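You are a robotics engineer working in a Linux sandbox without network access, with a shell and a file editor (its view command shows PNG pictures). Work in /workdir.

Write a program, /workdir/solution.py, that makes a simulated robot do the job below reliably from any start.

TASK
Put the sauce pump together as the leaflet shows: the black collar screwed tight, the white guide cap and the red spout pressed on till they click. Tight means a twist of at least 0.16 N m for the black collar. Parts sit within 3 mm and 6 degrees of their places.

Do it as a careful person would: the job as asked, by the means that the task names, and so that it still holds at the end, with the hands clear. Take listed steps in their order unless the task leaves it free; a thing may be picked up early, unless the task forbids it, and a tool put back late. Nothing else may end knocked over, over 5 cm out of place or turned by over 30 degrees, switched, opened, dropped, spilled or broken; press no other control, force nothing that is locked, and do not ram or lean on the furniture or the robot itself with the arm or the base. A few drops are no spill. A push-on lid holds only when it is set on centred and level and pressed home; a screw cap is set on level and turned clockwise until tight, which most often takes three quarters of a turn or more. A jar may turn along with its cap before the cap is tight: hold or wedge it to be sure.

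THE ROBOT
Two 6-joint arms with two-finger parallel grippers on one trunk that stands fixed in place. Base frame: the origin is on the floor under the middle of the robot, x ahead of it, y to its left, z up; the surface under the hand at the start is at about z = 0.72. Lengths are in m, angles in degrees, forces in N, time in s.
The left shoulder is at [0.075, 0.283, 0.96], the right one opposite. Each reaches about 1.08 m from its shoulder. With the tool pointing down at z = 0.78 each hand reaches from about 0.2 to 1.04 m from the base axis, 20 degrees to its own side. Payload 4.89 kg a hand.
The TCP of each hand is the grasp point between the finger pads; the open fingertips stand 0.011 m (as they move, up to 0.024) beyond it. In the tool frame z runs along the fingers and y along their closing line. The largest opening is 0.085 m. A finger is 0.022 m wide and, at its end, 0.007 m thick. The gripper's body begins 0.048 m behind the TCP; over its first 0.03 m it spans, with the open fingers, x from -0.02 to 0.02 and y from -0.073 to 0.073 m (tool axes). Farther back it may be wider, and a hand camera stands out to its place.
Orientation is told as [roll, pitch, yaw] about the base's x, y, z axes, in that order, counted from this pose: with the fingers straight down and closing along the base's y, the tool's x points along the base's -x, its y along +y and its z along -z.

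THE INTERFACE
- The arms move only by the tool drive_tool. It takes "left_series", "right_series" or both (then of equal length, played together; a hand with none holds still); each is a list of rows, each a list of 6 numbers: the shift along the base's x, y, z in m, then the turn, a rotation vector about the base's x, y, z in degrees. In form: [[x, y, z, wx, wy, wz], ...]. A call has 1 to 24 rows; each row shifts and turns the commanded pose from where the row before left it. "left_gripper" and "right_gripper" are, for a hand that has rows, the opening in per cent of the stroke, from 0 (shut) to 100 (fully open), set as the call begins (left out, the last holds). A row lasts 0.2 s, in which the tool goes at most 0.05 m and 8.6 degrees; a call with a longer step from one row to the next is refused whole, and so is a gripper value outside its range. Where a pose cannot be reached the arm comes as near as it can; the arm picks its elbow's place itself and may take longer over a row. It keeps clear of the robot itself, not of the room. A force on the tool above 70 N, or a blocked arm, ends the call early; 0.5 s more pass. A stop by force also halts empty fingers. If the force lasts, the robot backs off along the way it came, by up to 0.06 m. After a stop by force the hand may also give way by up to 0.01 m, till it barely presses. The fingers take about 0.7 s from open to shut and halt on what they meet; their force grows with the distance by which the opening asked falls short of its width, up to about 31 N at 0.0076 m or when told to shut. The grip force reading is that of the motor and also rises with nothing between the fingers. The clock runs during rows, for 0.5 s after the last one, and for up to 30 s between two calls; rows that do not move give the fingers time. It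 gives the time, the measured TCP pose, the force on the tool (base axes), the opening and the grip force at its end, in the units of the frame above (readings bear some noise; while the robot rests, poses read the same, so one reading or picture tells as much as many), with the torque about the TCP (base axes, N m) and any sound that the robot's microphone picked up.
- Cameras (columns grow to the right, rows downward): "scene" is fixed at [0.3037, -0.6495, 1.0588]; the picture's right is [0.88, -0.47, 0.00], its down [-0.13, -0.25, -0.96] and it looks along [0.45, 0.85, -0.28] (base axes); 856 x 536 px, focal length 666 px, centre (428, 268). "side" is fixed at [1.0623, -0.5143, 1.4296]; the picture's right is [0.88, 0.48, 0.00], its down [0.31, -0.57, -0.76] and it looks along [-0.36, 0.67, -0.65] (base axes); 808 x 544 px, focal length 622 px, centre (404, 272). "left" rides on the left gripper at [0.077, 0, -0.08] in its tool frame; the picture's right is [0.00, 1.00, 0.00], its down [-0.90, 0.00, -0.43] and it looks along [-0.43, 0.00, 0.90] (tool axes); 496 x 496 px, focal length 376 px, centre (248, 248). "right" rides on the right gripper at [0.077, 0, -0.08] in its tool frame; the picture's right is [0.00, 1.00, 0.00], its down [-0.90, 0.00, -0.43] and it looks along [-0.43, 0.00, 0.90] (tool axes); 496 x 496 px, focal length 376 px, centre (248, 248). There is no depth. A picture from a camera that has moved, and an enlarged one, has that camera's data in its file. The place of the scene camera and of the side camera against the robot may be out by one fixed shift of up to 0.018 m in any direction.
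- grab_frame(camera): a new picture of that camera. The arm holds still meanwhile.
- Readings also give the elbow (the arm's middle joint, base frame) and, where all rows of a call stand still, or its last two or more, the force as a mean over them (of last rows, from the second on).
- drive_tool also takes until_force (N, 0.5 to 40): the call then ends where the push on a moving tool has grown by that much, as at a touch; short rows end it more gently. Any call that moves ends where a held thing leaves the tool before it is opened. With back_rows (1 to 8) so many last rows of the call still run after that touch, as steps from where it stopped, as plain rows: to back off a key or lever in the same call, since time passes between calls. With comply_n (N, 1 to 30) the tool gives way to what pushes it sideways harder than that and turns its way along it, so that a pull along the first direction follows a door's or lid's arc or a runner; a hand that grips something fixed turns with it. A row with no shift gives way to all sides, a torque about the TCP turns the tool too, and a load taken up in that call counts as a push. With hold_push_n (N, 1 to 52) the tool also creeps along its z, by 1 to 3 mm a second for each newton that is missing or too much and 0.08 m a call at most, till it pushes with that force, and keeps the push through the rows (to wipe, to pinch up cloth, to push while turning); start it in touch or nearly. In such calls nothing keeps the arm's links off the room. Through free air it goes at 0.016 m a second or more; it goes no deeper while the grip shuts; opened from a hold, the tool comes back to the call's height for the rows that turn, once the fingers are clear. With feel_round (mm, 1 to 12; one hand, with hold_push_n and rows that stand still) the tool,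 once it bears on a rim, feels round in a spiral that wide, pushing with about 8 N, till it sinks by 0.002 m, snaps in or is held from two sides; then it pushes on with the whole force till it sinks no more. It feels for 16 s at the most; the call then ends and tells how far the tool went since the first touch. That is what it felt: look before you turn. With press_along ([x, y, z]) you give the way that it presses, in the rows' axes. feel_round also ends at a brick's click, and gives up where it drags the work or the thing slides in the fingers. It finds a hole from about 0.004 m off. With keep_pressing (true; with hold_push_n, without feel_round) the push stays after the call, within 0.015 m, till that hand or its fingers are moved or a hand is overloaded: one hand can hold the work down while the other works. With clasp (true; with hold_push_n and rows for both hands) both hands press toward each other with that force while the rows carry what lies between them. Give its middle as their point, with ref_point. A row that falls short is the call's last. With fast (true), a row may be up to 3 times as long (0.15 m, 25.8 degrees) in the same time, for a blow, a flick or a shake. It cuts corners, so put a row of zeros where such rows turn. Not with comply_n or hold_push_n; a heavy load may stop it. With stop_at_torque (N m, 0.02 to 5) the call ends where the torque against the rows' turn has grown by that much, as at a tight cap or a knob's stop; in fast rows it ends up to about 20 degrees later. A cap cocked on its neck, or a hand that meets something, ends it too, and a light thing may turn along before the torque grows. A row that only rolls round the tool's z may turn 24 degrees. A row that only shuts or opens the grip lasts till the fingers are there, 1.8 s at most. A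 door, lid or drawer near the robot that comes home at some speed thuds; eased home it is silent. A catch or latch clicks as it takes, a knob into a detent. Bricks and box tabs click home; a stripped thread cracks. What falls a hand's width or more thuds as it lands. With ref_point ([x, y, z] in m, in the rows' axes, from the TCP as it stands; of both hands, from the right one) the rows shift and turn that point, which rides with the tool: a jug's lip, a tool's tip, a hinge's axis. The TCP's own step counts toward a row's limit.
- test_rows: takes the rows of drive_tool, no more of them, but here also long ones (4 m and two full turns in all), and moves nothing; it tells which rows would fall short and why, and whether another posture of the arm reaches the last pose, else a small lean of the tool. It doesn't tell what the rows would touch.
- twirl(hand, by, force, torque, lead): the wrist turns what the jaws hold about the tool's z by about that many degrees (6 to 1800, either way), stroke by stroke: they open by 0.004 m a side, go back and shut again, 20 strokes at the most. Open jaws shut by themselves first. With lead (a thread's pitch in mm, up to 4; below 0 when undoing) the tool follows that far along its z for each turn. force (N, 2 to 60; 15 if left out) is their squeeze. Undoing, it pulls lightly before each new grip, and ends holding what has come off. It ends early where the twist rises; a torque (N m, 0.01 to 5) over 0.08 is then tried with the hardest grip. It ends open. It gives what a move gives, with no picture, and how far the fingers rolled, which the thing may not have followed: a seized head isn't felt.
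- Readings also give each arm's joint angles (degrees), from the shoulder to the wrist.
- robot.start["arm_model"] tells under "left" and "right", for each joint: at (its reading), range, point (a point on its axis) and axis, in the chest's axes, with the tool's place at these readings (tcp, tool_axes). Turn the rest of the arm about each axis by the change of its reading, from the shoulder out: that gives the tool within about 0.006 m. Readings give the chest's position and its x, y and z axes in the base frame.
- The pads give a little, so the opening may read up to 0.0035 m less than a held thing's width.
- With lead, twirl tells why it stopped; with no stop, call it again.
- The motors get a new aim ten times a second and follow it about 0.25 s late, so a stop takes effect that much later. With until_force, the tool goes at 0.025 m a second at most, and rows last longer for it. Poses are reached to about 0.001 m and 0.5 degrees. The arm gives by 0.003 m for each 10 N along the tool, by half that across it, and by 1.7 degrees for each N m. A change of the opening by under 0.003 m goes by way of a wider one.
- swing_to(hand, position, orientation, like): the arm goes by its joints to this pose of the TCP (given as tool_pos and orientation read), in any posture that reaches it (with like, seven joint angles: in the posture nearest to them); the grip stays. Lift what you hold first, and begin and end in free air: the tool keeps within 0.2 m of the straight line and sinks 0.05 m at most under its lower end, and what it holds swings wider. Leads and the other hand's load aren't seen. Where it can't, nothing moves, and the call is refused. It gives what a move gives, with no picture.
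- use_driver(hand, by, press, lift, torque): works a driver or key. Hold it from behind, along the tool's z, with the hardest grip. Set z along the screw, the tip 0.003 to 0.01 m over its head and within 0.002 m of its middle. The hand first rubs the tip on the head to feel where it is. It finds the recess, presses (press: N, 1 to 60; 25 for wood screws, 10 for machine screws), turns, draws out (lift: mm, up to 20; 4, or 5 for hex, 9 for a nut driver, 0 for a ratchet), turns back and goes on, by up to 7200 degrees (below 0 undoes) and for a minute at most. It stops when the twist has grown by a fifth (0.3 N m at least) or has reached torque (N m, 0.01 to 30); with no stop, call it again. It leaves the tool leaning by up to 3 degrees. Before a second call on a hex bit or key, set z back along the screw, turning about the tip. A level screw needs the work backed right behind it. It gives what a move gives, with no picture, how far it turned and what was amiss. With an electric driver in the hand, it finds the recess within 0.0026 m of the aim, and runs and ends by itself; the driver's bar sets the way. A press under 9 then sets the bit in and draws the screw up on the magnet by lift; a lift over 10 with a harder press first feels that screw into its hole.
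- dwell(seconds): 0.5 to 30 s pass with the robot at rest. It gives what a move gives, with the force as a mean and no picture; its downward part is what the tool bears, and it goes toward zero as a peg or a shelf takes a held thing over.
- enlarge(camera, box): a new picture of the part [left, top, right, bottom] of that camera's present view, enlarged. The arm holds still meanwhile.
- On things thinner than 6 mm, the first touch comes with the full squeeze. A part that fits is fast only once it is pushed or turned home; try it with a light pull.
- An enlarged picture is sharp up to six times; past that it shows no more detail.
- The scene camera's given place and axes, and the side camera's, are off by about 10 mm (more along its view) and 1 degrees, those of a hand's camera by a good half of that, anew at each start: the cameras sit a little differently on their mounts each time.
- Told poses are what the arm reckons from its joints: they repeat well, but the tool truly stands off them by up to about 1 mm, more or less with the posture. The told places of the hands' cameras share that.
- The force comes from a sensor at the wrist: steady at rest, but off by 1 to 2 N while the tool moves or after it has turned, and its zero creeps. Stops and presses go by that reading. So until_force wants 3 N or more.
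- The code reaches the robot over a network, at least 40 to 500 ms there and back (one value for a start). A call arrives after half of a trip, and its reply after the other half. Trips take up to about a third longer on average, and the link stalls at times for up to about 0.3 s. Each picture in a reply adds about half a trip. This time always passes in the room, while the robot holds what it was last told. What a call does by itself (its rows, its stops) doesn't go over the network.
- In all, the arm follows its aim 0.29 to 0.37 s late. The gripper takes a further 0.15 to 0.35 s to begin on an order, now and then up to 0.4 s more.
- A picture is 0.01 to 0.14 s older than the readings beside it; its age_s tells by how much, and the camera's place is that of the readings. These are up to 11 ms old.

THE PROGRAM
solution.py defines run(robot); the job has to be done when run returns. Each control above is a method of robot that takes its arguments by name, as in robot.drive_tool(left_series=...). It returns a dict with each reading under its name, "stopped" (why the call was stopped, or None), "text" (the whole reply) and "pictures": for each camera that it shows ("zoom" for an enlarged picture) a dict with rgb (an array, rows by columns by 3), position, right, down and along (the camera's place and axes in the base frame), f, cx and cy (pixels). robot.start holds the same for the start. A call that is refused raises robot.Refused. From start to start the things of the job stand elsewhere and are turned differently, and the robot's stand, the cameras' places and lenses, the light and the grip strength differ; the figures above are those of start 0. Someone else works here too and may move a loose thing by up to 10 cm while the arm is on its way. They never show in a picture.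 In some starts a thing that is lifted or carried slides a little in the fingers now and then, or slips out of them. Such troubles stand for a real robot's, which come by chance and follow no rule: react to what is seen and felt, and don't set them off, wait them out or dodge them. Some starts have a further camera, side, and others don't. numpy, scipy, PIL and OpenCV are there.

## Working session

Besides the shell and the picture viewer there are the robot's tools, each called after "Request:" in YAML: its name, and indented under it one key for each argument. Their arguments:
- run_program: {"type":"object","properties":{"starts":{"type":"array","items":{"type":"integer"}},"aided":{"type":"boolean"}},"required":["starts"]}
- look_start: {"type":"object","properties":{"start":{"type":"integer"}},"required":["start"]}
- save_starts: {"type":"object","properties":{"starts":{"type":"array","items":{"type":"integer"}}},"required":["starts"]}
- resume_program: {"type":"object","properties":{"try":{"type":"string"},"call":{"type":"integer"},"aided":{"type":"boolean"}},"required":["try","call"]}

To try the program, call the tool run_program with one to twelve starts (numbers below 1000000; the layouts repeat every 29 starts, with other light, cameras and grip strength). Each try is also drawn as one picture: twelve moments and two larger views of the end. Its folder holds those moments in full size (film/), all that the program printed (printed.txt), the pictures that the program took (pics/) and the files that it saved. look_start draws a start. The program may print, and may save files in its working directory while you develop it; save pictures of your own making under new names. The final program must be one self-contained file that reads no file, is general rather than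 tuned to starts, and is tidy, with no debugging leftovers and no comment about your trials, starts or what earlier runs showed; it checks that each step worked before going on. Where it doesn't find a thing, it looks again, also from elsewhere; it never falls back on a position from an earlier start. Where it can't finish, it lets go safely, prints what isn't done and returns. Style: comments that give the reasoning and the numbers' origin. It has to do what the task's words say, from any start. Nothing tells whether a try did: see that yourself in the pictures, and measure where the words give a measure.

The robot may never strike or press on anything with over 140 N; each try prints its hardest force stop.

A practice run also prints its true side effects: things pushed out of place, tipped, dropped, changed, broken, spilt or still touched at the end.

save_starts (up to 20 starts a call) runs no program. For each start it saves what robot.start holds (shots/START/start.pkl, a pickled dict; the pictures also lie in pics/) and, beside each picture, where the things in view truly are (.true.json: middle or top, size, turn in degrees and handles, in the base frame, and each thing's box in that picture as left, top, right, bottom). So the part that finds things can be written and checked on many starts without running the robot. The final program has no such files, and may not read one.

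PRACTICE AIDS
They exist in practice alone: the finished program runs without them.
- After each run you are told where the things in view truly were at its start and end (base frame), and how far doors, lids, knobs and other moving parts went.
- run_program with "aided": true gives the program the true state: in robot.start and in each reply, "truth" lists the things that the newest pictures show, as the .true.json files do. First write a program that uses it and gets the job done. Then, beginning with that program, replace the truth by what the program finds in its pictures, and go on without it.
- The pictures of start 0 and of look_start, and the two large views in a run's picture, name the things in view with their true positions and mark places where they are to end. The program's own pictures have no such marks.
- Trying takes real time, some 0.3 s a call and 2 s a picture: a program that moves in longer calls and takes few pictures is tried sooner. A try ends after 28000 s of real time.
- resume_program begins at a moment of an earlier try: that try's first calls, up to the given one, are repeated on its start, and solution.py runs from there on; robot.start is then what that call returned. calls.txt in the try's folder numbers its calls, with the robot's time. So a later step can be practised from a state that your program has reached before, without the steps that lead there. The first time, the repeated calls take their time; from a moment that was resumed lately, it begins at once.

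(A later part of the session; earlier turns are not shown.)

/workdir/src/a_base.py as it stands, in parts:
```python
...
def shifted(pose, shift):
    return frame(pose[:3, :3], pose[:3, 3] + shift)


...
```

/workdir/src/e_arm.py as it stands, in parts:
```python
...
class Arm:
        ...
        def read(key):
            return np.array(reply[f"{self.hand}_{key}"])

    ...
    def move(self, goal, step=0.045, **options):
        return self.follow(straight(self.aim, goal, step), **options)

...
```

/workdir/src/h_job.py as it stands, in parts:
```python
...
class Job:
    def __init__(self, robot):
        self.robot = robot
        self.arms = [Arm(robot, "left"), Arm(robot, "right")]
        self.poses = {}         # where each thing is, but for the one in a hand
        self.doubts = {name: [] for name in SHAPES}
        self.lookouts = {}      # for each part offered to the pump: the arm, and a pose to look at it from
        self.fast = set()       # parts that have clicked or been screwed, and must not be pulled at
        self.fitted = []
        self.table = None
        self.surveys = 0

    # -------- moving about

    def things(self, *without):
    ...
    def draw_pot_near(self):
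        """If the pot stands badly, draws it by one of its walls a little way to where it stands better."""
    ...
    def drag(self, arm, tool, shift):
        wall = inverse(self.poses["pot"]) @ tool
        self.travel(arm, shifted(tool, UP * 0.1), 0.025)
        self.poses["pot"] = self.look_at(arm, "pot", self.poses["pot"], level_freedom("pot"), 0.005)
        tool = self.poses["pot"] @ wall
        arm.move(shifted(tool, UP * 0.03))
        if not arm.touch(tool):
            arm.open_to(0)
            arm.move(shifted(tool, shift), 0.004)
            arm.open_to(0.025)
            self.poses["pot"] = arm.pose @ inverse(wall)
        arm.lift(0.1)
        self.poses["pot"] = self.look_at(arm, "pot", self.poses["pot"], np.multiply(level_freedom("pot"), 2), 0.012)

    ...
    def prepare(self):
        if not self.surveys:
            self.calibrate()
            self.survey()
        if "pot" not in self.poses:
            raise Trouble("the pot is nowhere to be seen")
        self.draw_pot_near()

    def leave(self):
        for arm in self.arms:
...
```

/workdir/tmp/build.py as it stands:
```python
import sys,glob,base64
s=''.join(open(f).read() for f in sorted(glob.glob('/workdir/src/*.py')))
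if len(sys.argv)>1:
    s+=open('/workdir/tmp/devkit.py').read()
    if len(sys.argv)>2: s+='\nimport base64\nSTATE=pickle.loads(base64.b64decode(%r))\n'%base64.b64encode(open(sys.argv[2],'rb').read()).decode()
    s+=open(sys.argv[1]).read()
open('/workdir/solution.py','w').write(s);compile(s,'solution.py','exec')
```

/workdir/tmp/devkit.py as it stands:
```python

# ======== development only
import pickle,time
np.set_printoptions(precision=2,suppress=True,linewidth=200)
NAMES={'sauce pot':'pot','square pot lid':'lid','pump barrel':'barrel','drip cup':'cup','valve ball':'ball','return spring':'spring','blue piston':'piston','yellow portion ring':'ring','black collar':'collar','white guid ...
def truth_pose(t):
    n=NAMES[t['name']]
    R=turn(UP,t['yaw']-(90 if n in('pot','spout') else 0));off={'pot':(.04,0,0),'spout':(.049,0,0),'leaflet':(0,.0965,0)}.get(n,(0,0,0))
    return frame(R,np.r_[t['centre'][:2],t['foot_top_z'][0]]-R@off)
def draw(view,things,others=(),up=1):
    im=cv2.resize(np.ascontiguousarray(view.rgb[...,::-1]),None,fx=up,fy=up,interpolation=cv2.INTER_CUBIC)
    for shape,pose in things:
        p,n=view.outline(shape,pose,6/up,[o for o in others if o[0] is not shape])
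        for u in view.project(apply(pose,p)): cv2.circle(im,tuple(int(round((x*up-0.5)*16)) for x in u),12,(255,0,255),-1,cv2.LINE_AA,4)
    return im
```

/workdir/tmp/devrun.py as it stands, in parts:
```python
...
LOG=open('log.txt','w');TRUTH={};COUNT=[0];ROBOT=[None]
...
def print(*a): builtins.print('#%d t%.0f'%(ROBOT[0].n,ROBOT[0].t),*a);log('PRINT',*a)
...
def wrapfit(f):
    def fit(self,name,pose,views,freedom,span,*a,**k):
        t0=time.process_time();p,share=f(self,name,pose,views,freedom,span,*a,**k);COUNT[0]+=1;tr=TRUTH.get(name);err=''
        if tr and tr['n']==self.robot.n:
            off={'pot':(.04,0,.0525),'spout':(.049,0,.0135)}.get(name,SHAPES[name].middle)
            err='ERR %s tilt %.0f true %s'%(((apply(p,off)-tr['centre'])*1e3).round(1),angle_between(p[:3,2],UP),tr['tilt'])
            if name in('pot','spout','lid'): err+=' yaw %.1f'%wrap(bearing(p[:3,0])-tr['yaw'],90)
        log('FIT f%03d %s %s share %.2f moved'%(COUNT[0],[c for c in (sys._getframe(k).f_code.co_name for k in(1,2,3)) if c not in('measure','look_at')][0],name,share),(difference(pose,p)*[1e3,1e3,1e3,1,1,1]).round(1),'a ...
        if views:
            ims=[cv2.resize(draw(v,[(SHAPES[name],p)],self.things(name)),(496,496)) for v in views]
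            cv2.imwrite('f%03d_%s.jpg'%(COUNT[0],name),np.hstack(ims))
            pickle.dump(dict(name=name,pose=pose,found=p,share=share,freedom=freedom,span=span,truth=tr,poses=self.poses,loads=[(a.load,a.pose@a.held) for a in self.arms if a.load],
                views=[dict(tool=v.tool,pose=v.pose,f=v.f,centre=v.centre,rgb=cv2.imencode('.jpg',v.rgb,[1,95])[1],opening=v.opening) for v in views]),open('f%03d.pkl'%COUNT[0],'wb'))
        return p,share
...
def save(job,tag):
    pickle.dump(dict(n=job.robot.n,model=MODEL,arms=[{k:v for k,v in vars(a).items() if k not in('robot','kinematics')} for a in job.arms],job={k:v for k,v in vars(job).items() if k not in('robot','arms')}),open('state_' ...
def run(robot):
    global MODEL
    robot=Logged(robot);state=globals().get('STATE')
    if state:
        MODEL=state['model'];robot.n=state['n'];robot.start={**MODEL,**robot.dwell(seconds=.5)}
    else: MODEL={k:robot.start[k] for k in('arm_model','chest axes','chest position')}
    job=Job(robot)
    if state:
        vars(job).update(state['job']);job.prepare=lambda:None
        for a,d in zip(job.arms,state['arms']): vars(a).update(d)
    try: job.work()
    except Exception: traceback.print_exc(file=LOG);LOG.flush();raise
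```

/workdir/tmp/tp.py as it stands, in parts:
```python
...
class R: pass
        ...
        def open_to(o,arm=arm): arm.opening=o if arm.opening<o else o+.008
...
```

```bash
cd /workdir; python3 - <<'E'
p='tmp/devrun.py';s=open(p).read()
s=s.replace("job={k:v for k,v in vars(job).items() if k not in('robot','arms')})","job={**{k:v for k,v in vars(job).items() if k not in('robot','arms')},'lookouts':{n:(job.arms.index(a),p) for n,(a,p) in job.lookouts.items()}})")
s=s.replace("vars(job).update(state['job']);job.prepare=lambda:None","vars(job).update(state['job']);job.prepare=lambda:None;job.lookouts={n:(job.arms[a],p) for n,(a,p) in job.lookouts.items()}")
s=s.replace("except Exception: traceback.print_exc(file=LOG);LOG.flush();raise","except Exception as e: traceback.print_exc(file=LOG);print('CRASH',repr(e)[:100])")
s=s.replace("[c for c in (sys._getframe(k).f_code.co_name for k in(1,2,3)) if c not in('measure','look_at')][0]","caller")
s=s.replace("        t0=time.process_time();p,share=f(","        caller=[c for c in [x.name for x in traceback.extract_stack()][::-1] if c not in('measure','look_at','fit')][0]\n        t0=time.process_time();p,share=f(")
open(p,'w').write(s)
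p='src/h_job.py';s=open(p).read()
s=s.replace("""        self.surveys = 0

""","""        self.surveys = 0
        self.dragged = False

""",1)
s=s.replace("""            arm.open_to(0)
            arm.move(shifted(tool, shift), 0.004)""","""            self.dragged = True
            arm.open_to(0)
            arm.move(shifted(tool, shift), 0.004)""")
s=s.replace("""        self.draw_pot_near()

    def leave""","""        if not self.dragged:
            self.draw_pot_near()

    def leave""")
open(p,'w').write(s)
E
python3 tmp/build.py tmp/devrun.py; grep -h "FIT\|DRAG\|LOWER\|PRINT" runs/017_start9/log.txt | cut -c1-200; sed -n '/DRAG/q;p' runs/017_start9/log.txt | tail -12 | cut -c1-200
```

```text
#29 t88 FIT f001 fit pot share 0.82 moved [ 0.  -0.1 -0.  -0.  -0.   0.2] at [885.3  31.8 720. ] ERR [0.  0.  0.5] tilt 0 true 0 yaw 0.1 0.3s
#36 t101 FIT f002 fit pot share 0.83 moved [-0.8 -0.  -0.   0.  -0.  -0.1] at [849.8  47.4 720.2] ERR [0.2 0.  0.4] tilt 1 true 0 yaw -0.1 0.4s
#36 t101 DRAG
#40 t110 FIT f003 fit lid share 0.88 moved [-0.1 -0.1  0.2  0.   0.4  0.1] at [872.  303.4 728.1] ERR [ 1.  -0.6  0.6] tilt 0 true 0 yaw -0.1 0.6s
#40 t110 FIT f004 fit lid share 0.89 moved [ 0.  0.  0.  0.  0. -0.] at [872.  303.4 728. ] ERR [ 1.  -0.6  0.5] tilt 0 true 0 yaw -0.2 0.5s
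#42 t113 FIT f005 fit lid share 0.88 moved [-0.  -0.2 -0.  -0.  -0.   0. ] at [872.  303.3 728. ] ERR [ 1.  -0.7  0.5] tilt 0 true 0 yaw -0.2 0.3s
#48 t124 FIT f006 fit lid share 0.75 moved [ 0.3  0.4 -0.4  0.1 -0.1  0.1] at [848.9  48.5 880. ] ERR [-0.  -0.4 -0.5] tilt 0 true 0 yaw -0.4 0.4s
#49 t124 FIT f007 fit pot share 0.64 moved [ 0.4 -0.3  0.  -0.   0.   0.2] at [850.2  47.2 720.2] ERR [ 0.5 -0.3  0.4] tilt 1 true 0 yaw 0.1 0.4s
#52 t136 LOWER lid True rest -0.3
#55 t139 FIT f008 fit lid share 0.83 moved [ 0.  -0.4 -0.1  0.2  0.3  0.1] at [849.5  47.3 816.5] ERR [ 0.5 -0.7  0. ] tilt 0 true 0 yaw 0.2 0.4s
#25 t54 SURVEY 20s {'parts board': [0, 1, 0], 'lid board': [1, 0, 0], 'pot': [0, 0, 1], 'lid': [1, 0, 0], 'barrel': [0, 0, 0], 'collar': [1, 1, 0], 'ball': [2, -2, 0], 'spring': [0, 0, 1], 'piston': [
#26 t82     drive r 24  [0.446, -0.4107, 1.1091] F [-0.2, 0.0, 0.3] T [0.02, -0.01, -0.01] o 0.0853 
#27 t83     drive r 3  [0.4199, -0.4204, 1.1] F [0.8, 0.0, 0.5] T [-0.01, 0.12, -0.01] o 0.0853 
#28 t88     drive l 19 {'left_gripper': 29.4} [0.8298, 0.0593, 0.9277] F [-0.8, -0.7, -0.3] T [0.04, -0.11, 0.02] o 0.0253 
#29 t88 FIT f001 fit pot share 0.82 moved [ 0.  -0.1 -0.  -0.  -0.   0.2] at [885.3  31.8 720. ] ERR [0.  0.  0.5] tilt 0 true 0 yaw 0.1 0.3s
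#30 t90     drive l 2  [0.8304, 0.0594, 0.8582] F [-0.7, -0.6, -0.1] T [0.02, -0.06, 0.02] o 0.0253 
#31 t92     drive l 7 {'until_force': 5} [0.8302, 0.0592, 0.8273] F [-0.2, -0.2, 0.1] T [0.02, -0.09, 0.0] o 0.0253 
#32 t94     drive l 1 {'left_gripper': 0.0} [0.8303, 0.0591, 0.8275] F [0.1, -0.1, 0.0] T [-0.03, -0.09, 0.0] o 0.004 
#33 t97     drive l 11  [0.7943, 0.0753, 0.8277] F [9.9, -5.6, 0.1] T [0.16, -0.4, 0.04] o 0.004 
#34 t99     drive l 1 {'left_gripper': 29.4} [0.7943, 0.0752, 0.8277] F [0.3, -0.1, -0.2] T [0.01, 0.02, 0.03] o 0.0248 
#35 t101     drive l 7  [0.7914, 0.0769, 0.9274] F [0.0, 0.1, -0.4] T [-0.01, -0.04, 0.0] o 0.0248 
#36 t101 FIT f002 fit pot share 0.83 moved [-0.8 -0.  -0.   0.  -0.  -0.1] at [849.8  47.4 720.2] ERR [0.2 0.  0.4] tilt 1 true 0 yaw -0.1 0.4s
```

Request:
run_program:
  starts: [0,1,2,4,9,14]
  aided: true

```text
start 0: the program ran to its end; ended at 823 s after 328 calls; force stops 0; side effects: none; picture: runs/018_start0/film.png
truly, at the start (base frame, m): sauce pot middle [0.823, 0.162, 0.772], turned 72.0 degrees; square pot lid middle [0.715, 0.45, 0.742], turned 178.0 degrees; pump barrel middle [0.666, 0.342, 0.791], turned -65.0 degrees; drip cup middle [0.943, 0.337, 0.735], turned -97.0 degrees; valve ball middle [0.9, -0.055, 0.736], turned 73.0 degrees; return spring middle [0.766, -0.128, 0.77], turned -16.0 degrees; blue piston middle [0.724, -0.146, 0.769], turned -87.0 degrees; yellow portion ring middle [0.962, -0.039, 0.727], turned 85.0 degrees; black collar middle [0.888, -0.157, 0.737], turned 59.0 degrees; white guide cap middle [0.718, -0.063, 0.734], turned 100.0 degrees; red spout middle [0.667, -0.247, 0.733], turned -50.0 degrees; pump parts board middle [0.75, -0.085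, 0.734], turned -90.0 degrees; pot lid board middle [0.75, 0.395, 0.736], turned -90.0 degrees; sauce board middle [0.755, -0.19, 0.614], turned -90.0 degrees
truly, at the end (base frame, m): sauce pot middle [0.823, 0.162, 0.772], turned 72.0 degrees; square pot lid middle [0.785, 0.174, 0.831], turned 163.0 degrees; pump barrel middle [0.786, 0.174, 0.807], turned -52.0 degrees; drip cup middle [0.888, 0.14, 0.745], turned -85.0 degrees; valve ball middle [0.786, 0.174, 0.758], turned 65.0 degrees; return spring middle [0.787, 0.173, 0.794], turned -52.0 degrees; blue piston middle [0.786, 0.174, 0.878], turned -91.0 degrees; yellow portion ring middle [0.786, 0.174, 0.882], turned 113.0 degrees; black collar middle [0.785, 0.174, 0.844], turned 103.0 degrees; white guide cap middle [0.786, 0.174, 0.869], turned 112.0 degrees; red spout middle [0.832, 0.158, 0.921], turned 71.0 degrees
truly, parts that move: smoker lid turns from 0 (shut) to 102 (open) degrees: -0 at the start, -0 to -0 on the way, -0 at the end; smoker chimney cap turns from 0 (shut) to 100 (open) degrees: 100 at the start, 100 to 100 on the way, 100 at the end
#122 t362 ball: the ball is not where it was expected
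#152 t436 ball: the ball is not where it was expected
#328 t822 The pump is put together.

start 1: the program ran to its end; ended at 766 s after 280 calls; force stops 0; side effects: none; picture: runs/018_start1/film.png
truly, at the start (base frame, m): sauce pot middle [0.794, 0.052, 0.772], turned -129.0 degrees; square pot lid middle [0.859, 0.356, 0.742], turned 140.0 degrees; pump barrel middle [0.996, 0.115, 0.783], turned -145.0 degrees; drip cup middle [0.991, 0.252, 0.743], turned 140.0 degrees; valve ball middle [0.472, 0.027, 0.736], turned -32.0 degrees; return spring middle [0.493, -0.017, 0.77], turned 38.0 degrees; blue piston middle [0.721, -0.121, 0.769], turned -152.0 degrees; yellow portion ring middle [0.647, 0.02, 0.727], turned -25.0 degrees; black collar middle [0.355, -0.05, 0.734], turned 80.0 degrees; white guide cap middle [0.559, -0.074, 0.734], turned 1.0 degrees; red spout middle [0.59, 0.133, 0.733], turned -131.0 degrees; pump parts board middle [0.541, -0.095, 0.734], turned -135.0 degrees
truly, at the end (base frame, m): sauce pot middle [0.794, 0.052, 0.772], turned -129.0 degrees; square pot lid middle [0.825, 0.027, 0.831], turned 142.0 degrees; pump barrel middle [0.825, 0.027, 0.807], turned 142.0 degrees; drip cup middle [0.991, 0.252, 0.743], turned 140.0 degrees; valve ball middle [0.472, 0.027, 0.736], turned -32.0 degrees; return spring middle [0.493, -0.017, 0.77], turned 38.0 degrees; blue piston middle [0.721, -0.121, 0.769], turned -152.0 degrees; yellow portion ring middle [0.647, 0.02, 0.727], turned -25.0 degrees; black collar middle [0.825, 0.027, 0.844], turned 29.0 degrees; white guide cap middle [0.559, -0.074, 0.734], turned 1.0 degrees; red spout middle [0.59, 0.133, 0.733], turned -131.0 degrees
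truly, parts that move: take-away box right front ear turns from 90 (shut) to 0 (open) degrees: -0 at the start, -0 to -0 on the way, -0 at the end; take-away box right side turns from 90 (shut) to 0 (open) degrees: 0 at the start, 0 to 0 on the way, 0 at the end; take-away box right back ear turns from 90 (shut) to 0 (open) degrees: 0 at the start, 0 to 0 on the way, 0 at the end
#123 t371 ball: the ball is not where it was expected
#155 t452 ball: the ball is not where it was expected
#185 t527 ball: the ball is not where it was expected
#217 t606 ball: the ball is not where it was expected
#249 t686 ball: the ball is not where it was expected
#279 t761 ball: the ball is not where it was expected
#280 t766 Not fitted: ball, spring, piston, cap, ring, cup, spout

start 2: the program ran to its end; ended at 872 s after 293 calls; force stops 0; side effects: none; picture: runs/018_start2/film.png
truly, at the start (base frame, m): sauce pot middle [0.711, 0.135, 0.772], turned -140.0 degrees; square pot lid middle [0.864, 0.45, 0.741], turned -133.0 degrees; pump barrel middle [1.074, 0.36, 0.783], turned 27.0 degrees; drip cup middle [0.863, 0.16, 0.739], turned -137.0 degrees; valve ball middle [0.872, 0.119, 0.728], turned -142.0 degrees; return spring middle [0.621, -0.218, 0.731], turned 41.0 degrees; blue piston middle [0.506, 0.021, 0.769], turned 168.0 degrees; yellow portion ring middle [0.534, -0.141, 0.735], turned 6.0 degrees; black collar middle [0.369, -0.067, 0.729], turned -65.0 degrees; white guide cap middle [0.619, 0.264, 0.726], turned -112.0 degrees; red spout middle [0.852, 0.019, 0.733], turned 123.0 degrees; pump parts board middle [0.541, -0.025, 0.734], turned -135.0 degrees
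truly, at the end (base frame, m): sauce pot middle [0.711, 0.135, 0.772], turned -140.0 degrees; square pot lid middle [0.737, 0.104, 0.831], turned -140.0 degrees; pump barrel middle [0.736, 0.104, 0.807], turned 66.0 degrees; drip cup middle [0.863, 0.16, 0.739], turned -137.0 degrees; return spring middle [0.621, -0.218, 0.731], turned 41.0 degrees; blue piston middle [0.506, 0.021, 0.769], turned 168.0 degrees; yellow portion ring middle [0.534, -0.141, 0.735], turned 6.0 degrees; black collar middle [0.737, 0.104, 0.844], turned -9.0 degrees; white guide cap middle [0.619, 0.264, 0.726], turned -112.0 degrees; red spout middle [0.852, 0.019, 0.733], turned 123.0 degrees
truly, parts that move: smoker lid turns from 0 (shut) to 102 (open) degrees: -0 at the start, -0 to -0 on the way, -0 at the end
#140 t430 spring: the spring is not where it was expected
#173 t529 spring: the spring is not where it was expected
#202 t606 spring: the spring is not where it was expected
#232 t692 spring: the spring is not where it was expected
#262 t778 spring: the spring is not where it was expected
#292 t865 spring: the spring is not where it was expected
#293 t872 Not fitted: spring, piston, cap, ring, cup, spout

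start 4: the program ran to its end; ended at 625 s after 236 calls; force stops 0; side effects: pump lid on the floor; pump barrel on the floor; picture: runs/018_start4/film.png
truly, at the start (base frame, m): sauce pot middle [0.842, 0.111, 0.772], turned -133.0 degrees; square pot lid middle [0.953, 0.354, 0.742], turned -27.0 degrees; pump barrel middle [0.751, 0.244, 0.783], turned -25.0 degrees; drip cup middle [1.008, 0.027, 0.735], turned -168.0 degrees; valve ball middle [0.479, 0.04, 0.728], turned 98.0 degrees; return spring middle [0.685, 0.168, 0.762], turned -103.0 degrees; blue piston middle [0.921, -0.041, 0.761], turned 132.0 degrees; yellow portion ring middle [0.739, -0.037, 0.735], turned -130.0 degrees; black collar middle [0.637, -0.056, 0.737], turned -54.0 degrees; white guide cap middle [0.734, -0.202, 0.732], turned 42.0 degrees; red spout middle [0.551, -0.163, 0.739], turned -81.0 degrees; pump parts board middle [0.647, -0.06, 0.734], turned -135.0 degrees
truly, at the end (base frame, m): sauce pot middle [0.805, 0.127, 0.772], turned -134.0 degrees; square pot lid middle [0.561, 0.361, 0.014], turned 65.0 degrees; pump barrel middle [0.5, 0.841, 0.019], turned -57.0 degrees; drip cup middle [1.008, 0.027, 0.735], turned -168.0 degrees; valve ball middle [0.479, 0.04, 0.728], turned 98.0 degrees; return spring middle [0.681, 0.171, 0.762], turned -101.0 degrees; blue piston middle [0.921, -0.041, 0.761], turned 132.0 degrees; yellow portion ring middle [0.739, -0.037, 0.735], turned -130.0 degrees; black collar middle [0.637, -0.056, 0.737], turned -54.0 degrees; white guide cap middle [0.734, -0.202, 0.732], turned 42.0 degrees; red spout middle [0.551, -0.163, 0.739], turned -81.0 degrees
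#75 t170 lid: the lid does not go on
#96 t220 lid: the left hand cannot put the lid down
#118 t280 lid: the left hand cannot put the lid down
#138 t339 lid: the left hand cannot put the lid down
#160 t401 lid: the left hand cannot put the lid down
#180 t458 lid: the left hand cannot put the lid down
#180 t458 leaving: the left hand cannot put the lid down
#202 t517 leaving: the left hand cannot put the lid down
#214 t560 leaving: the lid slipped out of the fingers
#236 t625 Not fitted: lid, barrel, collar, ball, spring, piston, cap, ring, cup, spout

start 9: the program ran to its end; ended at 903 s after 333 calls; force stops 0; side effects: none; picture: runs/018_start9/film.png
truly, at the start (base frame, m): sauce pot middle [0.857, 0.06, 0.772], turned -135.0 degrees; square pot lid middle [0.871, 0.304, 0.742], turned 41.0 degrees; pump barrel middle [0.719, 0.201, 0.783], turned -121.0 degrees; drip cup middle [1.078, 0.266, 0.743], turned -57.0 degrees; valve ball middle [0.66, 0.053, 0.736], turned 101.0 degrees; return spring middle [0.871, -0.125, 0.762], turned 116.0 degrees; blue piston middle [0.503, -0.17, 0.761], turned 108.0 degrees; yellow portion ring middle [0.706, 0.063, 0.727], turned -117.0 degrees; black collar middle [0.554, -0.109, 0.737], turned -79.0 degrees; white guide cap middle [0.621, 0.162, 0.726], turned 27.0 degrees; red spout middle [0.773, -0.187, 0.738], turned -74.0 degrees; pump parts board middle [0.647, -0.06, 0.734], turned -135.0 degrees
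truly, at the end (base frame, m): sauce pot middle [0.821, 0.076, 0.772], turned -136.0 degrees; square pot lid middle [0.849, 0.048, 0.831], turned 45.0 degrees; pump barrel middle [0.849, 0.048, 0.807], turned -95.0 degrees; drip cup middle [0.772, 0.126, 0.745], turned -105.0 degrees; valve ball middle [0.849, 0.048, 0.758], turned -46.0 degrees; return spring middle [0.849, 0.049, 0.794], turned -166.0 degrees; blue piston middle [0.85, 0.048, 0.878], turned -177.0 degrees; yellow portion ring middle [0.849, 0.049, 0.882], turned -14.0 degrees; black collar middle [0.849, 0.048, 0.844], turned -4.0 degrees; white guide cap middle [0.849, 0.048, 0.869], turned 72.0 degrees; red spout middle [0.816, 0.083, 0.921], turned -136.0 degrees
#47 t125 lid: the lid slipped out of the fingers
#176 t520 spring: the right hand cannot put the spring down
#333 t903 The pump is put together.

start 14: the program ran to its end; ended at 753 s after 252 calls; force stops 1, the hardest at 84 N; side effects: none; picture: runs/018_start14/film.png
truly, at the start (base frame, m): sauce pot middle [0.787, 0.083, 0.772], turned 67.0 degrees; square pot lid middle [0.891, 0.445, 0.742], turned -44.0 degrees; pump barrel middle [0.618, 0.155, 0.783], turned 166.0 degrees; drip cup middle [0.968, 0.293, 0.743], turned -134.0 degrees; valve ball middle [0.41, 0.054, 0.736], turned -77.0 degrees; return spring middle [0.439, -0.153, 0.731], turned 137.0 degrees; blue piston middle [0.741, -0.003, 0.733], turned -65.0 degrees; yellow portion ring middle [0.554, -0.189, 0.735], turned -134.0 degrees; black collar middle [0.38, -0.032, 0.735], turned -42.0 degrees; white guide cap middle [0.734, -0.084, 0.726], turned 57.0 degrees; red spout middle [0.529, 0.023, 0.741], turned 95.0 degrees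; pump parts board middle [0.541, -0.025, 0.734], turned -135.0 degrees; pot lid board middle [0.925, 0.331, 0.736], turned -129.0 degrees
truly, at the end (base frame, m): sauce pot middle [0.787, 0.082, 0.772], turned 66.0 degrees; square pot lid middle [0.75, 0.099, 0.831], turned -114.0 degrees; pump barrel middle [0.751, 0.098, 0.807], turned 142.0 degrees; drip cup middle [0.968, 0.293, 0.743], turned -134.0 degrees; valve ball middle [0.41, 0.054, 0.736], turned -77.0 degrees; return spring middle [0.439, -0.153, 0.731], turned 137.0 degrees; blue piston middle [0.741, -0.003, 0.733], turned -65.0 degrees; yellow portion ring middle [0.554, -0.189, 0.735], turned -134.0 degrees; black collar middle [0.75, 0.099, 0.844], turned 26.0 degrees; white guide cap middle [0.734, -0.084, 0.726], turned 57.0 degrees; red spout middle [0.529, 0.023, 0.741], turned 95.0 degrees
truly, parts that move: smoker lid turns from 0 (shut) to 102 (open) degrees: -0 at the start, -0 to -0 on the way, -0 at the end
#102 t334 ball: the ball is not where it was expected
#132 t413 ball: no hand can get at the ball
#162 t500 ball: no hand can get at the ball
#192 t588 ball: the ball is not where it was expected
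#220 t667 ball: the right hand stopped: stopped in row 12 (right hand): the force on the tool passed its limit at 84 N (the readings are from after the stop); the commanded pose is now the measured one
#251 t746 ball: the ball is not where it was expected
#252 t752 Not fitted: ball, spring, piston, cap, ring, cup, spout
```

```bash
cd /workdir; sed -n '/DRAG/,/#97 /p' runs/018_start4/log.txt | cut -c1-215 | head -75
```

```text
#36 t99 DRAG
#37 t103     drive l 9 {'left_gripper': 100.0} [0.905, 0.3484, 0.8997] F [-0.1, 0.2, -0.1] T [0.0, -0.05, -0.03] o 0.0852 
#39 t107     drive l 16 {'left_gripper': 100.0} [0.9068, 0.3675, 0.9] F [-2.5, -0.4, 0.2] T [0.15, -0.25, 0.08] o 0.0852 
#40 t107 FIT f003 inspect lid share 0.77 moved [-0.1 -0.3 -0.3 -0.1  0.3 -0.1] at [952.8 353.8 727.9] ERR [-0.1 -0.2  0.4] tilt 0 true 0 yaw 0.2 0.6s
#40 t107 FIT f004 inspect lid share 0.77 moved [ 0. -0. -0.  0.  0.  0.] at [952.9 353.8 728. ] ERR [-0.1 -0.2  0.5] tilt 0 true 0 yaw 0.2 0.5s
#40 t107 PLAN lid ('left', 'cost 0.8 lean 0', 0.058, True) 0.1s
#41 t110     drive l 4 {'left_gripper': 68.2} [0.9533, 0.3545, 0.823] F [-3.5, -1.2, 0.4] T [0.25, -0.4, 0.07] o 0.0583 
#42 t110 FIT f005 pick lid share 0.88 moved [ 0.2  0.1 -0.   0.   0.  -0. ] at [953.1 353.9 728. ] ERR [ 0.1 -0.1  0.5] tilt 0 true 0 yaw 0.2 0.3s
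#43 t112     drive l 1  [0.9535, 0.3548, 0.8088] F [-3.6, -1.1, 0.1] T [0.29, -0.39, 0.06] o 0.0583 
#44 t115     drive l 10 {'until_force': 5} [0.9537, 0.3549, 0.7639] F [0.1, -0.1, 0.3] T [-0.01, 0.02, 0.02] o 0.0583 
#45 t117     drive l 1 {'left_gripper': 40.0} [0.9536, 0.3543, 0.7633] F [0.4, -0.2, 0.1] T [-0.01, -0.08, 0.01] o 0.042 
#46 t118     drive l 3  [0.9533, 0.3542, 0.7833] F [0.5, -0.3, -3.3] T [0.02, 0.06, 0.02] o 0.042 
#47 t122     drive l 12  [0.8304, 0.0854, 0.9155] F [-0.6, -0.5, -2.4] T [0.08, -0.08, 0.0] o 0.042 
#48 t122 FIT f006 measure_load lid share 0.79 moved [-0.1 -0.7 -0.9 -0.1  0.   0.1] at [830.3  84.2 879.3] ERR [ 0.3 -0.7 -1.2] tilt 1 true 0 yaw -0.2 0.5s
#49 t122 FIT f007 measure_pump pot share 0.79 moved [-2.2  1.7 -0.   0.  -0.  -0.1] at [832.5 100.6 720.2] ERR [-1.8  1.3  0.5] tilt 0 true 0 yaw 0.3 0.6s
#50 t124     drive l 1  [0.8313, 0.1015, 0.917] F [-0.8, -0.8, -2.5] T [0.1, -0.09, -0.02] o 0.042 
#51 t130     drive l 24 {'until_force': 6} [0.8323, 0.1016, 0.8591] F [2.2, -2.1, 1.1] T [-0.07, 0.13, 0.06] o 0.042 
#52 t132     drive l 9 {'until_force': 6} [0.833, 0.101, 0.856] F [1.3, -2.2, -2.4] T [-0.07, 0.05, -0.06] o 0.042 {'stopped': 'the tool changed by as much as was asked'}
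#53 t132 FIT f008 measure_load lid share 0.83 moved [-0.3  0.7  0.3  1.8  0.9  0.4] at [832.6 100.4 820.1] ERR [-0.2 -0.9 -1.4] tilt 1 true 1 yaw -0.4 0.4s
#53 t132 LOWER lid False rest 3.5
#54 t135     drive l 3  [0.8321, 0.1021, 0.8621] F [0.0, 0.0, -4.1] T [-0.01, 0.02, 0.0] o 0.042 
#55 t137     drive l 15 {'until_force': 6} [0.8309, 0.1026, 0.8593] F [-0.7, -0.1, -1.9] T [0.01, -0.06, 0.02] o 0.042 {'stopped': 'the tool changed by as much as was asked'}
#56 t137 FIT f009 measure_load lid share 0.82 moved [ 0.1 -0.2  0.3  0.2 -0.3  0.1] at [830.7 101.1 823.8] ERR [-0.2 -1.  -0.7] tilt 0 true 1 yaw -0.2 0.4s
#56 t137 LOWER lid False rest 7.1
#57 t139     drive l 3  [0.831, 0.1026, 0.8652] F [0.0, -0.2, -2.5] T [0.05, 0.01, -0.01] o 0.042 
#58 t142     drive l 19 {'until_force': 6} [0.8312, 0.1034, 0.8596] F [-0.1, -0.4, -1.4] T [0.04, 0.04, 0.0] o 0.042 {'stopped': 'the tool changed by as much as was asked'}
#59 t142 FIT f010 measure_load lid share 0.82 moved [ 0.2  0.5 -0.4  0.4 -0.   0.1] at [831.2 102.1 823.7] ERR [ 0.3 -0.  -0.8] tilt 0 true 0 yaw 0.4 0.4s
#59 t142 LOWER lid False rest 7.0
#60 t144     drive l 3  [0.8314, 0.1034, 0.8652] F [-0.2, -0.3, -3.0] T [0.03, -0.01, 0.01] o 0.042 
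#61 t147     drive l 18 {'until_force': 6} [0.8317, 0.1022, 0.8588] F [1.4, -0.7, -1.5] T [-0.03, 0.06, 0.07] o 0.042 {'stopped': 'the tool changed by as much as was asked'}
#62 t147 FIT f011 measure_load lid share 0.82 moved [-0.2 -0.1  0.1 -0.   0.  -0.1] at [831.7 100.3 823. ] ERR [-0.3 -0.6 -1.5] tilt 1 true 1 yaw 0.0 0.4s
#62 t147 LOWER lid False rest 6.4
#63 t149     drive l 3  [0.8304, 0.1028, 0.8647] F [0.0, 0.4, -2.8] T [-0.06, 0.0, -0.01] o 0.042 
#64 t152     drive l 18 {'until_force': 6} [0.8334, 0.1023, 0.8571] F [1.1, -0.6, -1.3] T [-0.01, 0.03, 0.02] o 0.042 {'stopped': 'the tool changed by as much as was asked'}
#65 t152 FIT f012 measure_load lid share 0.81 moved [-0.1 -0.2 -0.   0.4 -0.2  0.1] at [833.2 100.5 821.3] ERR [-0.8 -0.6 -1.2] tilt 0 true 0 yaw -0.4 0.5s
#65 t152 LOWER lid False rest 4.6
#66 t154     drive l 3  [0.8325, 0.103, 0.8633] F [0.4, -0.1, -2.7] T [0.02, 0.04, 0.0] o 0.042 
#67 t157     drive l 16 {'until_force': 6} [0.8314, 0.1006, 0.8576] F [1.0, -0.4, -1.9] T [-0.04, -0.03, 0.04] o 0.042 {'stopped': 'the tool changed by as much as was asked'}
#68 t157 FIT f013 measure_load lid share 0.82 moved [ 0.1  0.3  0.2  0.1 -0.  -0. ] at [831.1  98.6 822. ] ERR [ 0.2 -0.3 -0.5] tilt 0 true 0 yaw 0.1 0.4s
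#68 t157 LOWER lid False rest 5.3
#69 t159     drive l 3  [0.83, 0.1015, 0.8637] F [-0.1, 0.2, -3.3] T [-0.02, 0.0, -0.01] o 0.042 
#70 t162     drive l 17 {'until_force': 6} [0.8322, 0.1057, 0.8594] F [-0.4, 0.1, -1.5] T [0.0, 0.0, 0.04] o 0.042 {'stopped': 'the tool changed by as much as was asked'}
#71 t162 FIT f014 measure_load lid share 0.81 moved [ 0.3  0.5  0.1  0.8 -0.2  0.1] at [832.  104.1 823.8] ERR [ 0.1 -0.9 -0.7] tilt 0 true 1 yaw 0.4 0.4s
#71 t162 LOWER lid False rest 7.2
#72 t164     drive l 3  [0.8318, 0.1056, 0.8654] F [0.0, 0.2, -2.7] T [-0.03, -0.02, 0.01] o 0.042 
#73 t168     drive l 19 {'until_force': 6} [0.8323, 0.102, 0.8575] F [0.5, -0.8, -2.1] T [0.05, 0.02, 0.03] o 0.042 {'stopped': 'the tool changed by as much as was asked'}
#74 t168 FIT f015 measure_load lid share 0.79 moved [-0.1 -0.2 -0.1  0.9 -0.2  0.2] at [832.3  99.6 821.9] ERR [ 0.2 -0.5 -0.6] tilt 0 true 0 yaw -0.3 0.4s
#74 t168 LOWER lid False rest 5.2
#75 t170     drive l 3  [0.8321, 0.1029, 0.8631] F [0.2, 0.0, -2.2] T [0.01, 0.05, 0.01] o 0.042 
#75 t170 PRINT lid: the lid does not go on
#76 t172     drive l 10  [0.8314, 0.1028, 1.0011] F [0.1, -0.1, -2.7] T [0.0, 0.05, -0.02] o 0.042 
#77 t178     drive l 21  [0.4899, 0.3876, 1.1209] F [3.4, 1.1, -2.9] T [-0.24, 0.4, -0.01] o 0.042 
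#79 t180     drive l 9  [0.6301, 0.1873, 1.1006] F [2.2, 0.1, -2.4] T [-0.07, 0.28, -0.01] o 0.042 
#81 t184     drive l 10  [0.7705, 0.4475, 1.0999] F [2.2, 0.6, -3.2] T [-0.15, 0.24, 0.0] o 0.042 
#83 t188     drive l 19  [0.9105, 0.4874, 1.0813] F [-0.3, 0.1, -3.2] T [-0.02, 0.01, 0.08] o 0.042 
#85 t194     drive l 24  [0.9128, 0.3198, 1.0829] F [2.6, 1.1, -2.6] T [-0.16, 0.28, -0.18] o 0.042 
#86 t199     drive l 19  [0.8905, 0.1874, 1.0815] F [5.3, 1.1, -2.0] T [-0.18, 0.55, -0.34] o 0.042 
#88 t205     drive l 22  [0.4196, 0.42, 1.1012] F [2.7, 0.9, -2.4] T [-0.18, 0.33, -0.03] o 0.042 
#89 t208     drive r 14 {'right_gripper': 100.0} [0.3708, 0.0267, 1.1202] F [-0.5, 0.6, -0.5] T [-0.09, -0.09, 0.05] o 0.0852 
#91 t211     drive r 9 {'right_gripper': 100.0} [0.4709, -0.1933, 1.1005] F [-0.2, 0.5, -0.1] T [-0.06, -0.05, 0.02] o 0.0852 
#93 t214     drive r 10 {'right_gripper': 100.0} [0.751, -0.1529, 1.0999] F [0.0, 0.4, -0.1] T [-0.08, -0.01, 0.01] o 0.0852 
#95 t220     drive r 22 {'right_gripper': 100.0} [0.6719, -0.0519, 1.1] F [-1.9, 4.7, -0.3] T [-0.74, -0.29, -0.23] o 0.0852 
#96 t220 SURVEY 10s {'parts board': [0, 0, 0], 'lid board': [-1, 0, 0], 'pot': [0, 0, 0], 'lid': None, 'barrel': [0, 0, 0], 'collar': [0, 0, 0], 'ball': [1, 0, 0], 'spring': [0, 0, 0], 'piston': [1, 0, -1], 'cap': [
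#96 t220 CHECK lid False
#96 t220 PRINT lid: the left hand cannot put the lid down
#97 t235     drive r 24 {'right_gripper': 100.0} [0.4192, -0.0366, 1.1181] F [-0.5, 1.4, -0.5] T [-0.21, -0.06, 0.05] o 0.0852 
```

```bash
cd /workdir; cat tmp/mont.py | head -20; python3 tmp/mont.py tmp/m.png 3 496 runs/018_start4/f002_pot.jpg runs/018_start4/f006_lid.jpg runs/018_start4/f007_pot.jpg; grep -n "FIT f00[12]" runs/018_start4/log.txt | cut -c1-200;  sed -n '/#200 /,/#216 /p' runs/018_start4/log.txt | cut -c1-215
```

```text
import sys,cv2,numpy as np
def mont(files,out,cols,w=None,labels=None):
    ims=[]
    for i,f in enumerate(files):
        im=cv2.imread(f) if isinstance(f,str) else f
        if im is None: continue
        if w: im=cv2.resize(im,(w,int(im.shape[0]*w/im.shape[1])),interpolation=cv2.INTER_AREA if w<im.shape[1] else cv2.INTER_CUBIC)
        im=im.copy()
        lab=labels[i] if labels else (f[-32:] if isinstance(f,str) else str(i))
        cv2.putText(im,lab,(3,14),0,0.45,(0,255,255),1)
        ims.append(im)
    H=max(i.shape[0] for i in ims);W=max(i.shape[1] for i in ims)
    rows=(len(ims)+cols-1)//cols
    o=np.zeros((rows*H,cols*W,3),np.uint8)
    for k,im in enumerate(ims):
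        o[(k//cols)*H:(k//cols)*H+im.shape[0],(k%cols)*W:(k%cols)*W+im.shape[1]]=im
    cv2.imwrite(out,o)
if __name__=='__main__':
    mont(sys.argv[4:],sys.argv[1],int(sys.argv[2]),int(sys.argv[3]))
18:#29 t86 FIT f001 drag pot share 0.82 moved [ 0.  -0.4 -0.   0.  -0.   0. ] at [871.2  84.3 720. ] ERR [-0.   0.6  0.5] tilt 0 true 0 yaw -0.1 0.4s
25:#36 t99 FIT f002 drag pot share 0.75 moved [-0.6 -0.5 -0.   0.  -0.  -0.1] at [834.7  98.9 720.3] ERR [ 0.4 -0.4  0.5] tilt 0 true 0 yaw 0.4 0.4s
#200 t512     drive l 24  [0.9334, 0.324, 1.0805] F [2.8, 1.3, -2.7] T [-0.2, 0.31, -0.18] o 0.0404 
#201 t517     drive l 19  [0.9123, 0.1989, 1.079] F [5.0, 1.1, -2.0] T [-0.19, 0.52, -0.31] o 0.0404 
#202 t517 SURVEY 13s {'parts board': [-1, 1, 0], 'lid board': [-1, 1, 0], 'pot': [0, 0, 0], 'lid': None, 'barrel': [54, 151, -54], 'collar': [0, 0, 0], 'ball': [1, 0, 0], 'spring': [0, -1, 1], 'piston': [0, 0, -1], 
#202 t517 PRINT leaving: the left hand cannot put the lid down
#203 t534     drive l 19  [0.4994, 0.3253, 1.1199] F [3.2, 1.1, -3.2] T [-0.25, 0.37, 0.02] o 0.0404 
#205 t537     drive l 9  [0.6394, 0.1252, 1.0999] F [2.3, 0.5, -2.3] T [-0.14, 0.31, -0.01] o 0.0404 
#207 t540     drive l 10  [0.7797, 0.3855, 1.0998] F [2.0, 1.0, -2.7] T [-0.2, 0.22, 0.01] o 0.0404 
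#209 t546     drive l 19  [0.9205, 0.4247, 1.0809] F [0.0, 0.3, -3.5] T [-0.07, 0.07, 0.03] o 0.0404 
#211 t552     drive l 24  [0.9224, 0.2543, 1.082] F [2.8, 0.9, -2.8] T [-0.09, 0.32, -0.18] o 0.0404 
#212 t557     drive l 19  [0.8997, 0.1247, 1.0814] F [5.3, 1.1, -2.3] T [-0.16, 0.53, -0.35] o 0.0404 
#214 t560     drive l 22  [0.7595, 0.3013, 1.1359] F [6.1, 1.1, -1.0] T [-0.24, 0.55, -0.2] o 0.0316 {'stopped': 'stopped in row 10 (left hand): the held thing left the tool; the commanded pose is now the measured o
#214 t560 PRINT leaving: the lid slipped out of the fingers
#215 t563     drive l 11 {'left_gripper': 100.0} [0.5578, 0.369, 1.1219] F [3.8, 0.7, -0.2] T [-0.19, 0.45, -0.01] o 0.0852 {'heard': 'thud, thud, thud, thud'}
#217 t567     drive l 9 {'left_gripper': 100.0} [0.698, 0.1718, 1.1] F [2.5, 0.3, -0.3] T [-0.1, 0.32, -0.02] o 0.0852 
#219 t570     drive l 10 {'left_gripper': 100.0} [0.8381, 0.4316, 1.0998] F [2.5, 0.4, 0.1] T [-0.12, 0.3, -0.02] o 0.0852 
#221 t575     drive l 19 {'left_gripper': 100.0} [0.9787, 0.4726, 1.0803] F [-0.3, 0.5, -0.7] T [-0.09, -0.01, 0.04] o 0.0852 
#223 t582     drive l 24 {'left_gripper': 100.0} [0.9787, 0.2986, 1.082] F [3.3, 1.5, 0.0] T [-0.22, 0.31, -0.23] o 0.0852 
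#224 t586     drive l 19 {'left_gripper': 100.0} [0.9583, 0.1714, 1.0802] F [5.0, 1.5, 0.3] T [-0.25, 0.44, -0.36] o 0.0852 
#226 t592     drive l 22  [0.4202, 0.4204, 1.1011] F [2.9, 0.4, -0.2] T [-0.09, 0.35, -0.03] o 0.0852 
#227 t595     drive r 14 {'right_gripper': 100.0} [0.4384, 0.0114, 1.1204] F [-0.4, 0.9, -0.4] T [-0.12, -0.06, 0.06] o 0.0852 
#229 t598     drive r 9 {'right_gripper': 100.0} [0.5387, -0.2097, 1.1003] F [-0.2, 0.6, -0.3] T [-0.08, -0.02, 0.03] o 0.0852 
#231 t601     drive r 10 {'right_gripper': 100.0} [0.8189, -0.1691, 1.1001] F [-0.1, 0.5, -0.1] T [-0.08, -0.01, 0.02] o 0.0852 
#233 t607     drive r 22 {'right_gripper': 100.0} [0.7376, -0.0683, 1.1001] F [-2.6, 5.2, -1.0] T [-0.79, -0.38, -0.24] o 0.0852 
#234 t607 SURVEY 11s {'parts board': [0, 1, 0], 'lid board': [-1, 1, 0], 'pot': [0, 0, 0], 'lid': None, 'barrel': [179, -675, 764], 'collar': [0, 1, -1], 'ball': [1, -1, -1], 'spring': [520, 486, -31], 'piston': [0,
#235 t623     drive r 24  [0.4621, -0.4048, 1.116] F [0.1, 1.2, -0.4] T [-0.17, 0.01, 0.02] o 0.0852 
#236 t625     drive r 4  [0.4196, -0.4192, 1.1005] F [0.0, 0.4, -0.1] T [-0.05, 0.0, 0.01] o 0.0852 
#236 t625 PRINT Not fitted: lid, barrel, collar, ball, spring, piston, cap, ring, cup, spout
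```

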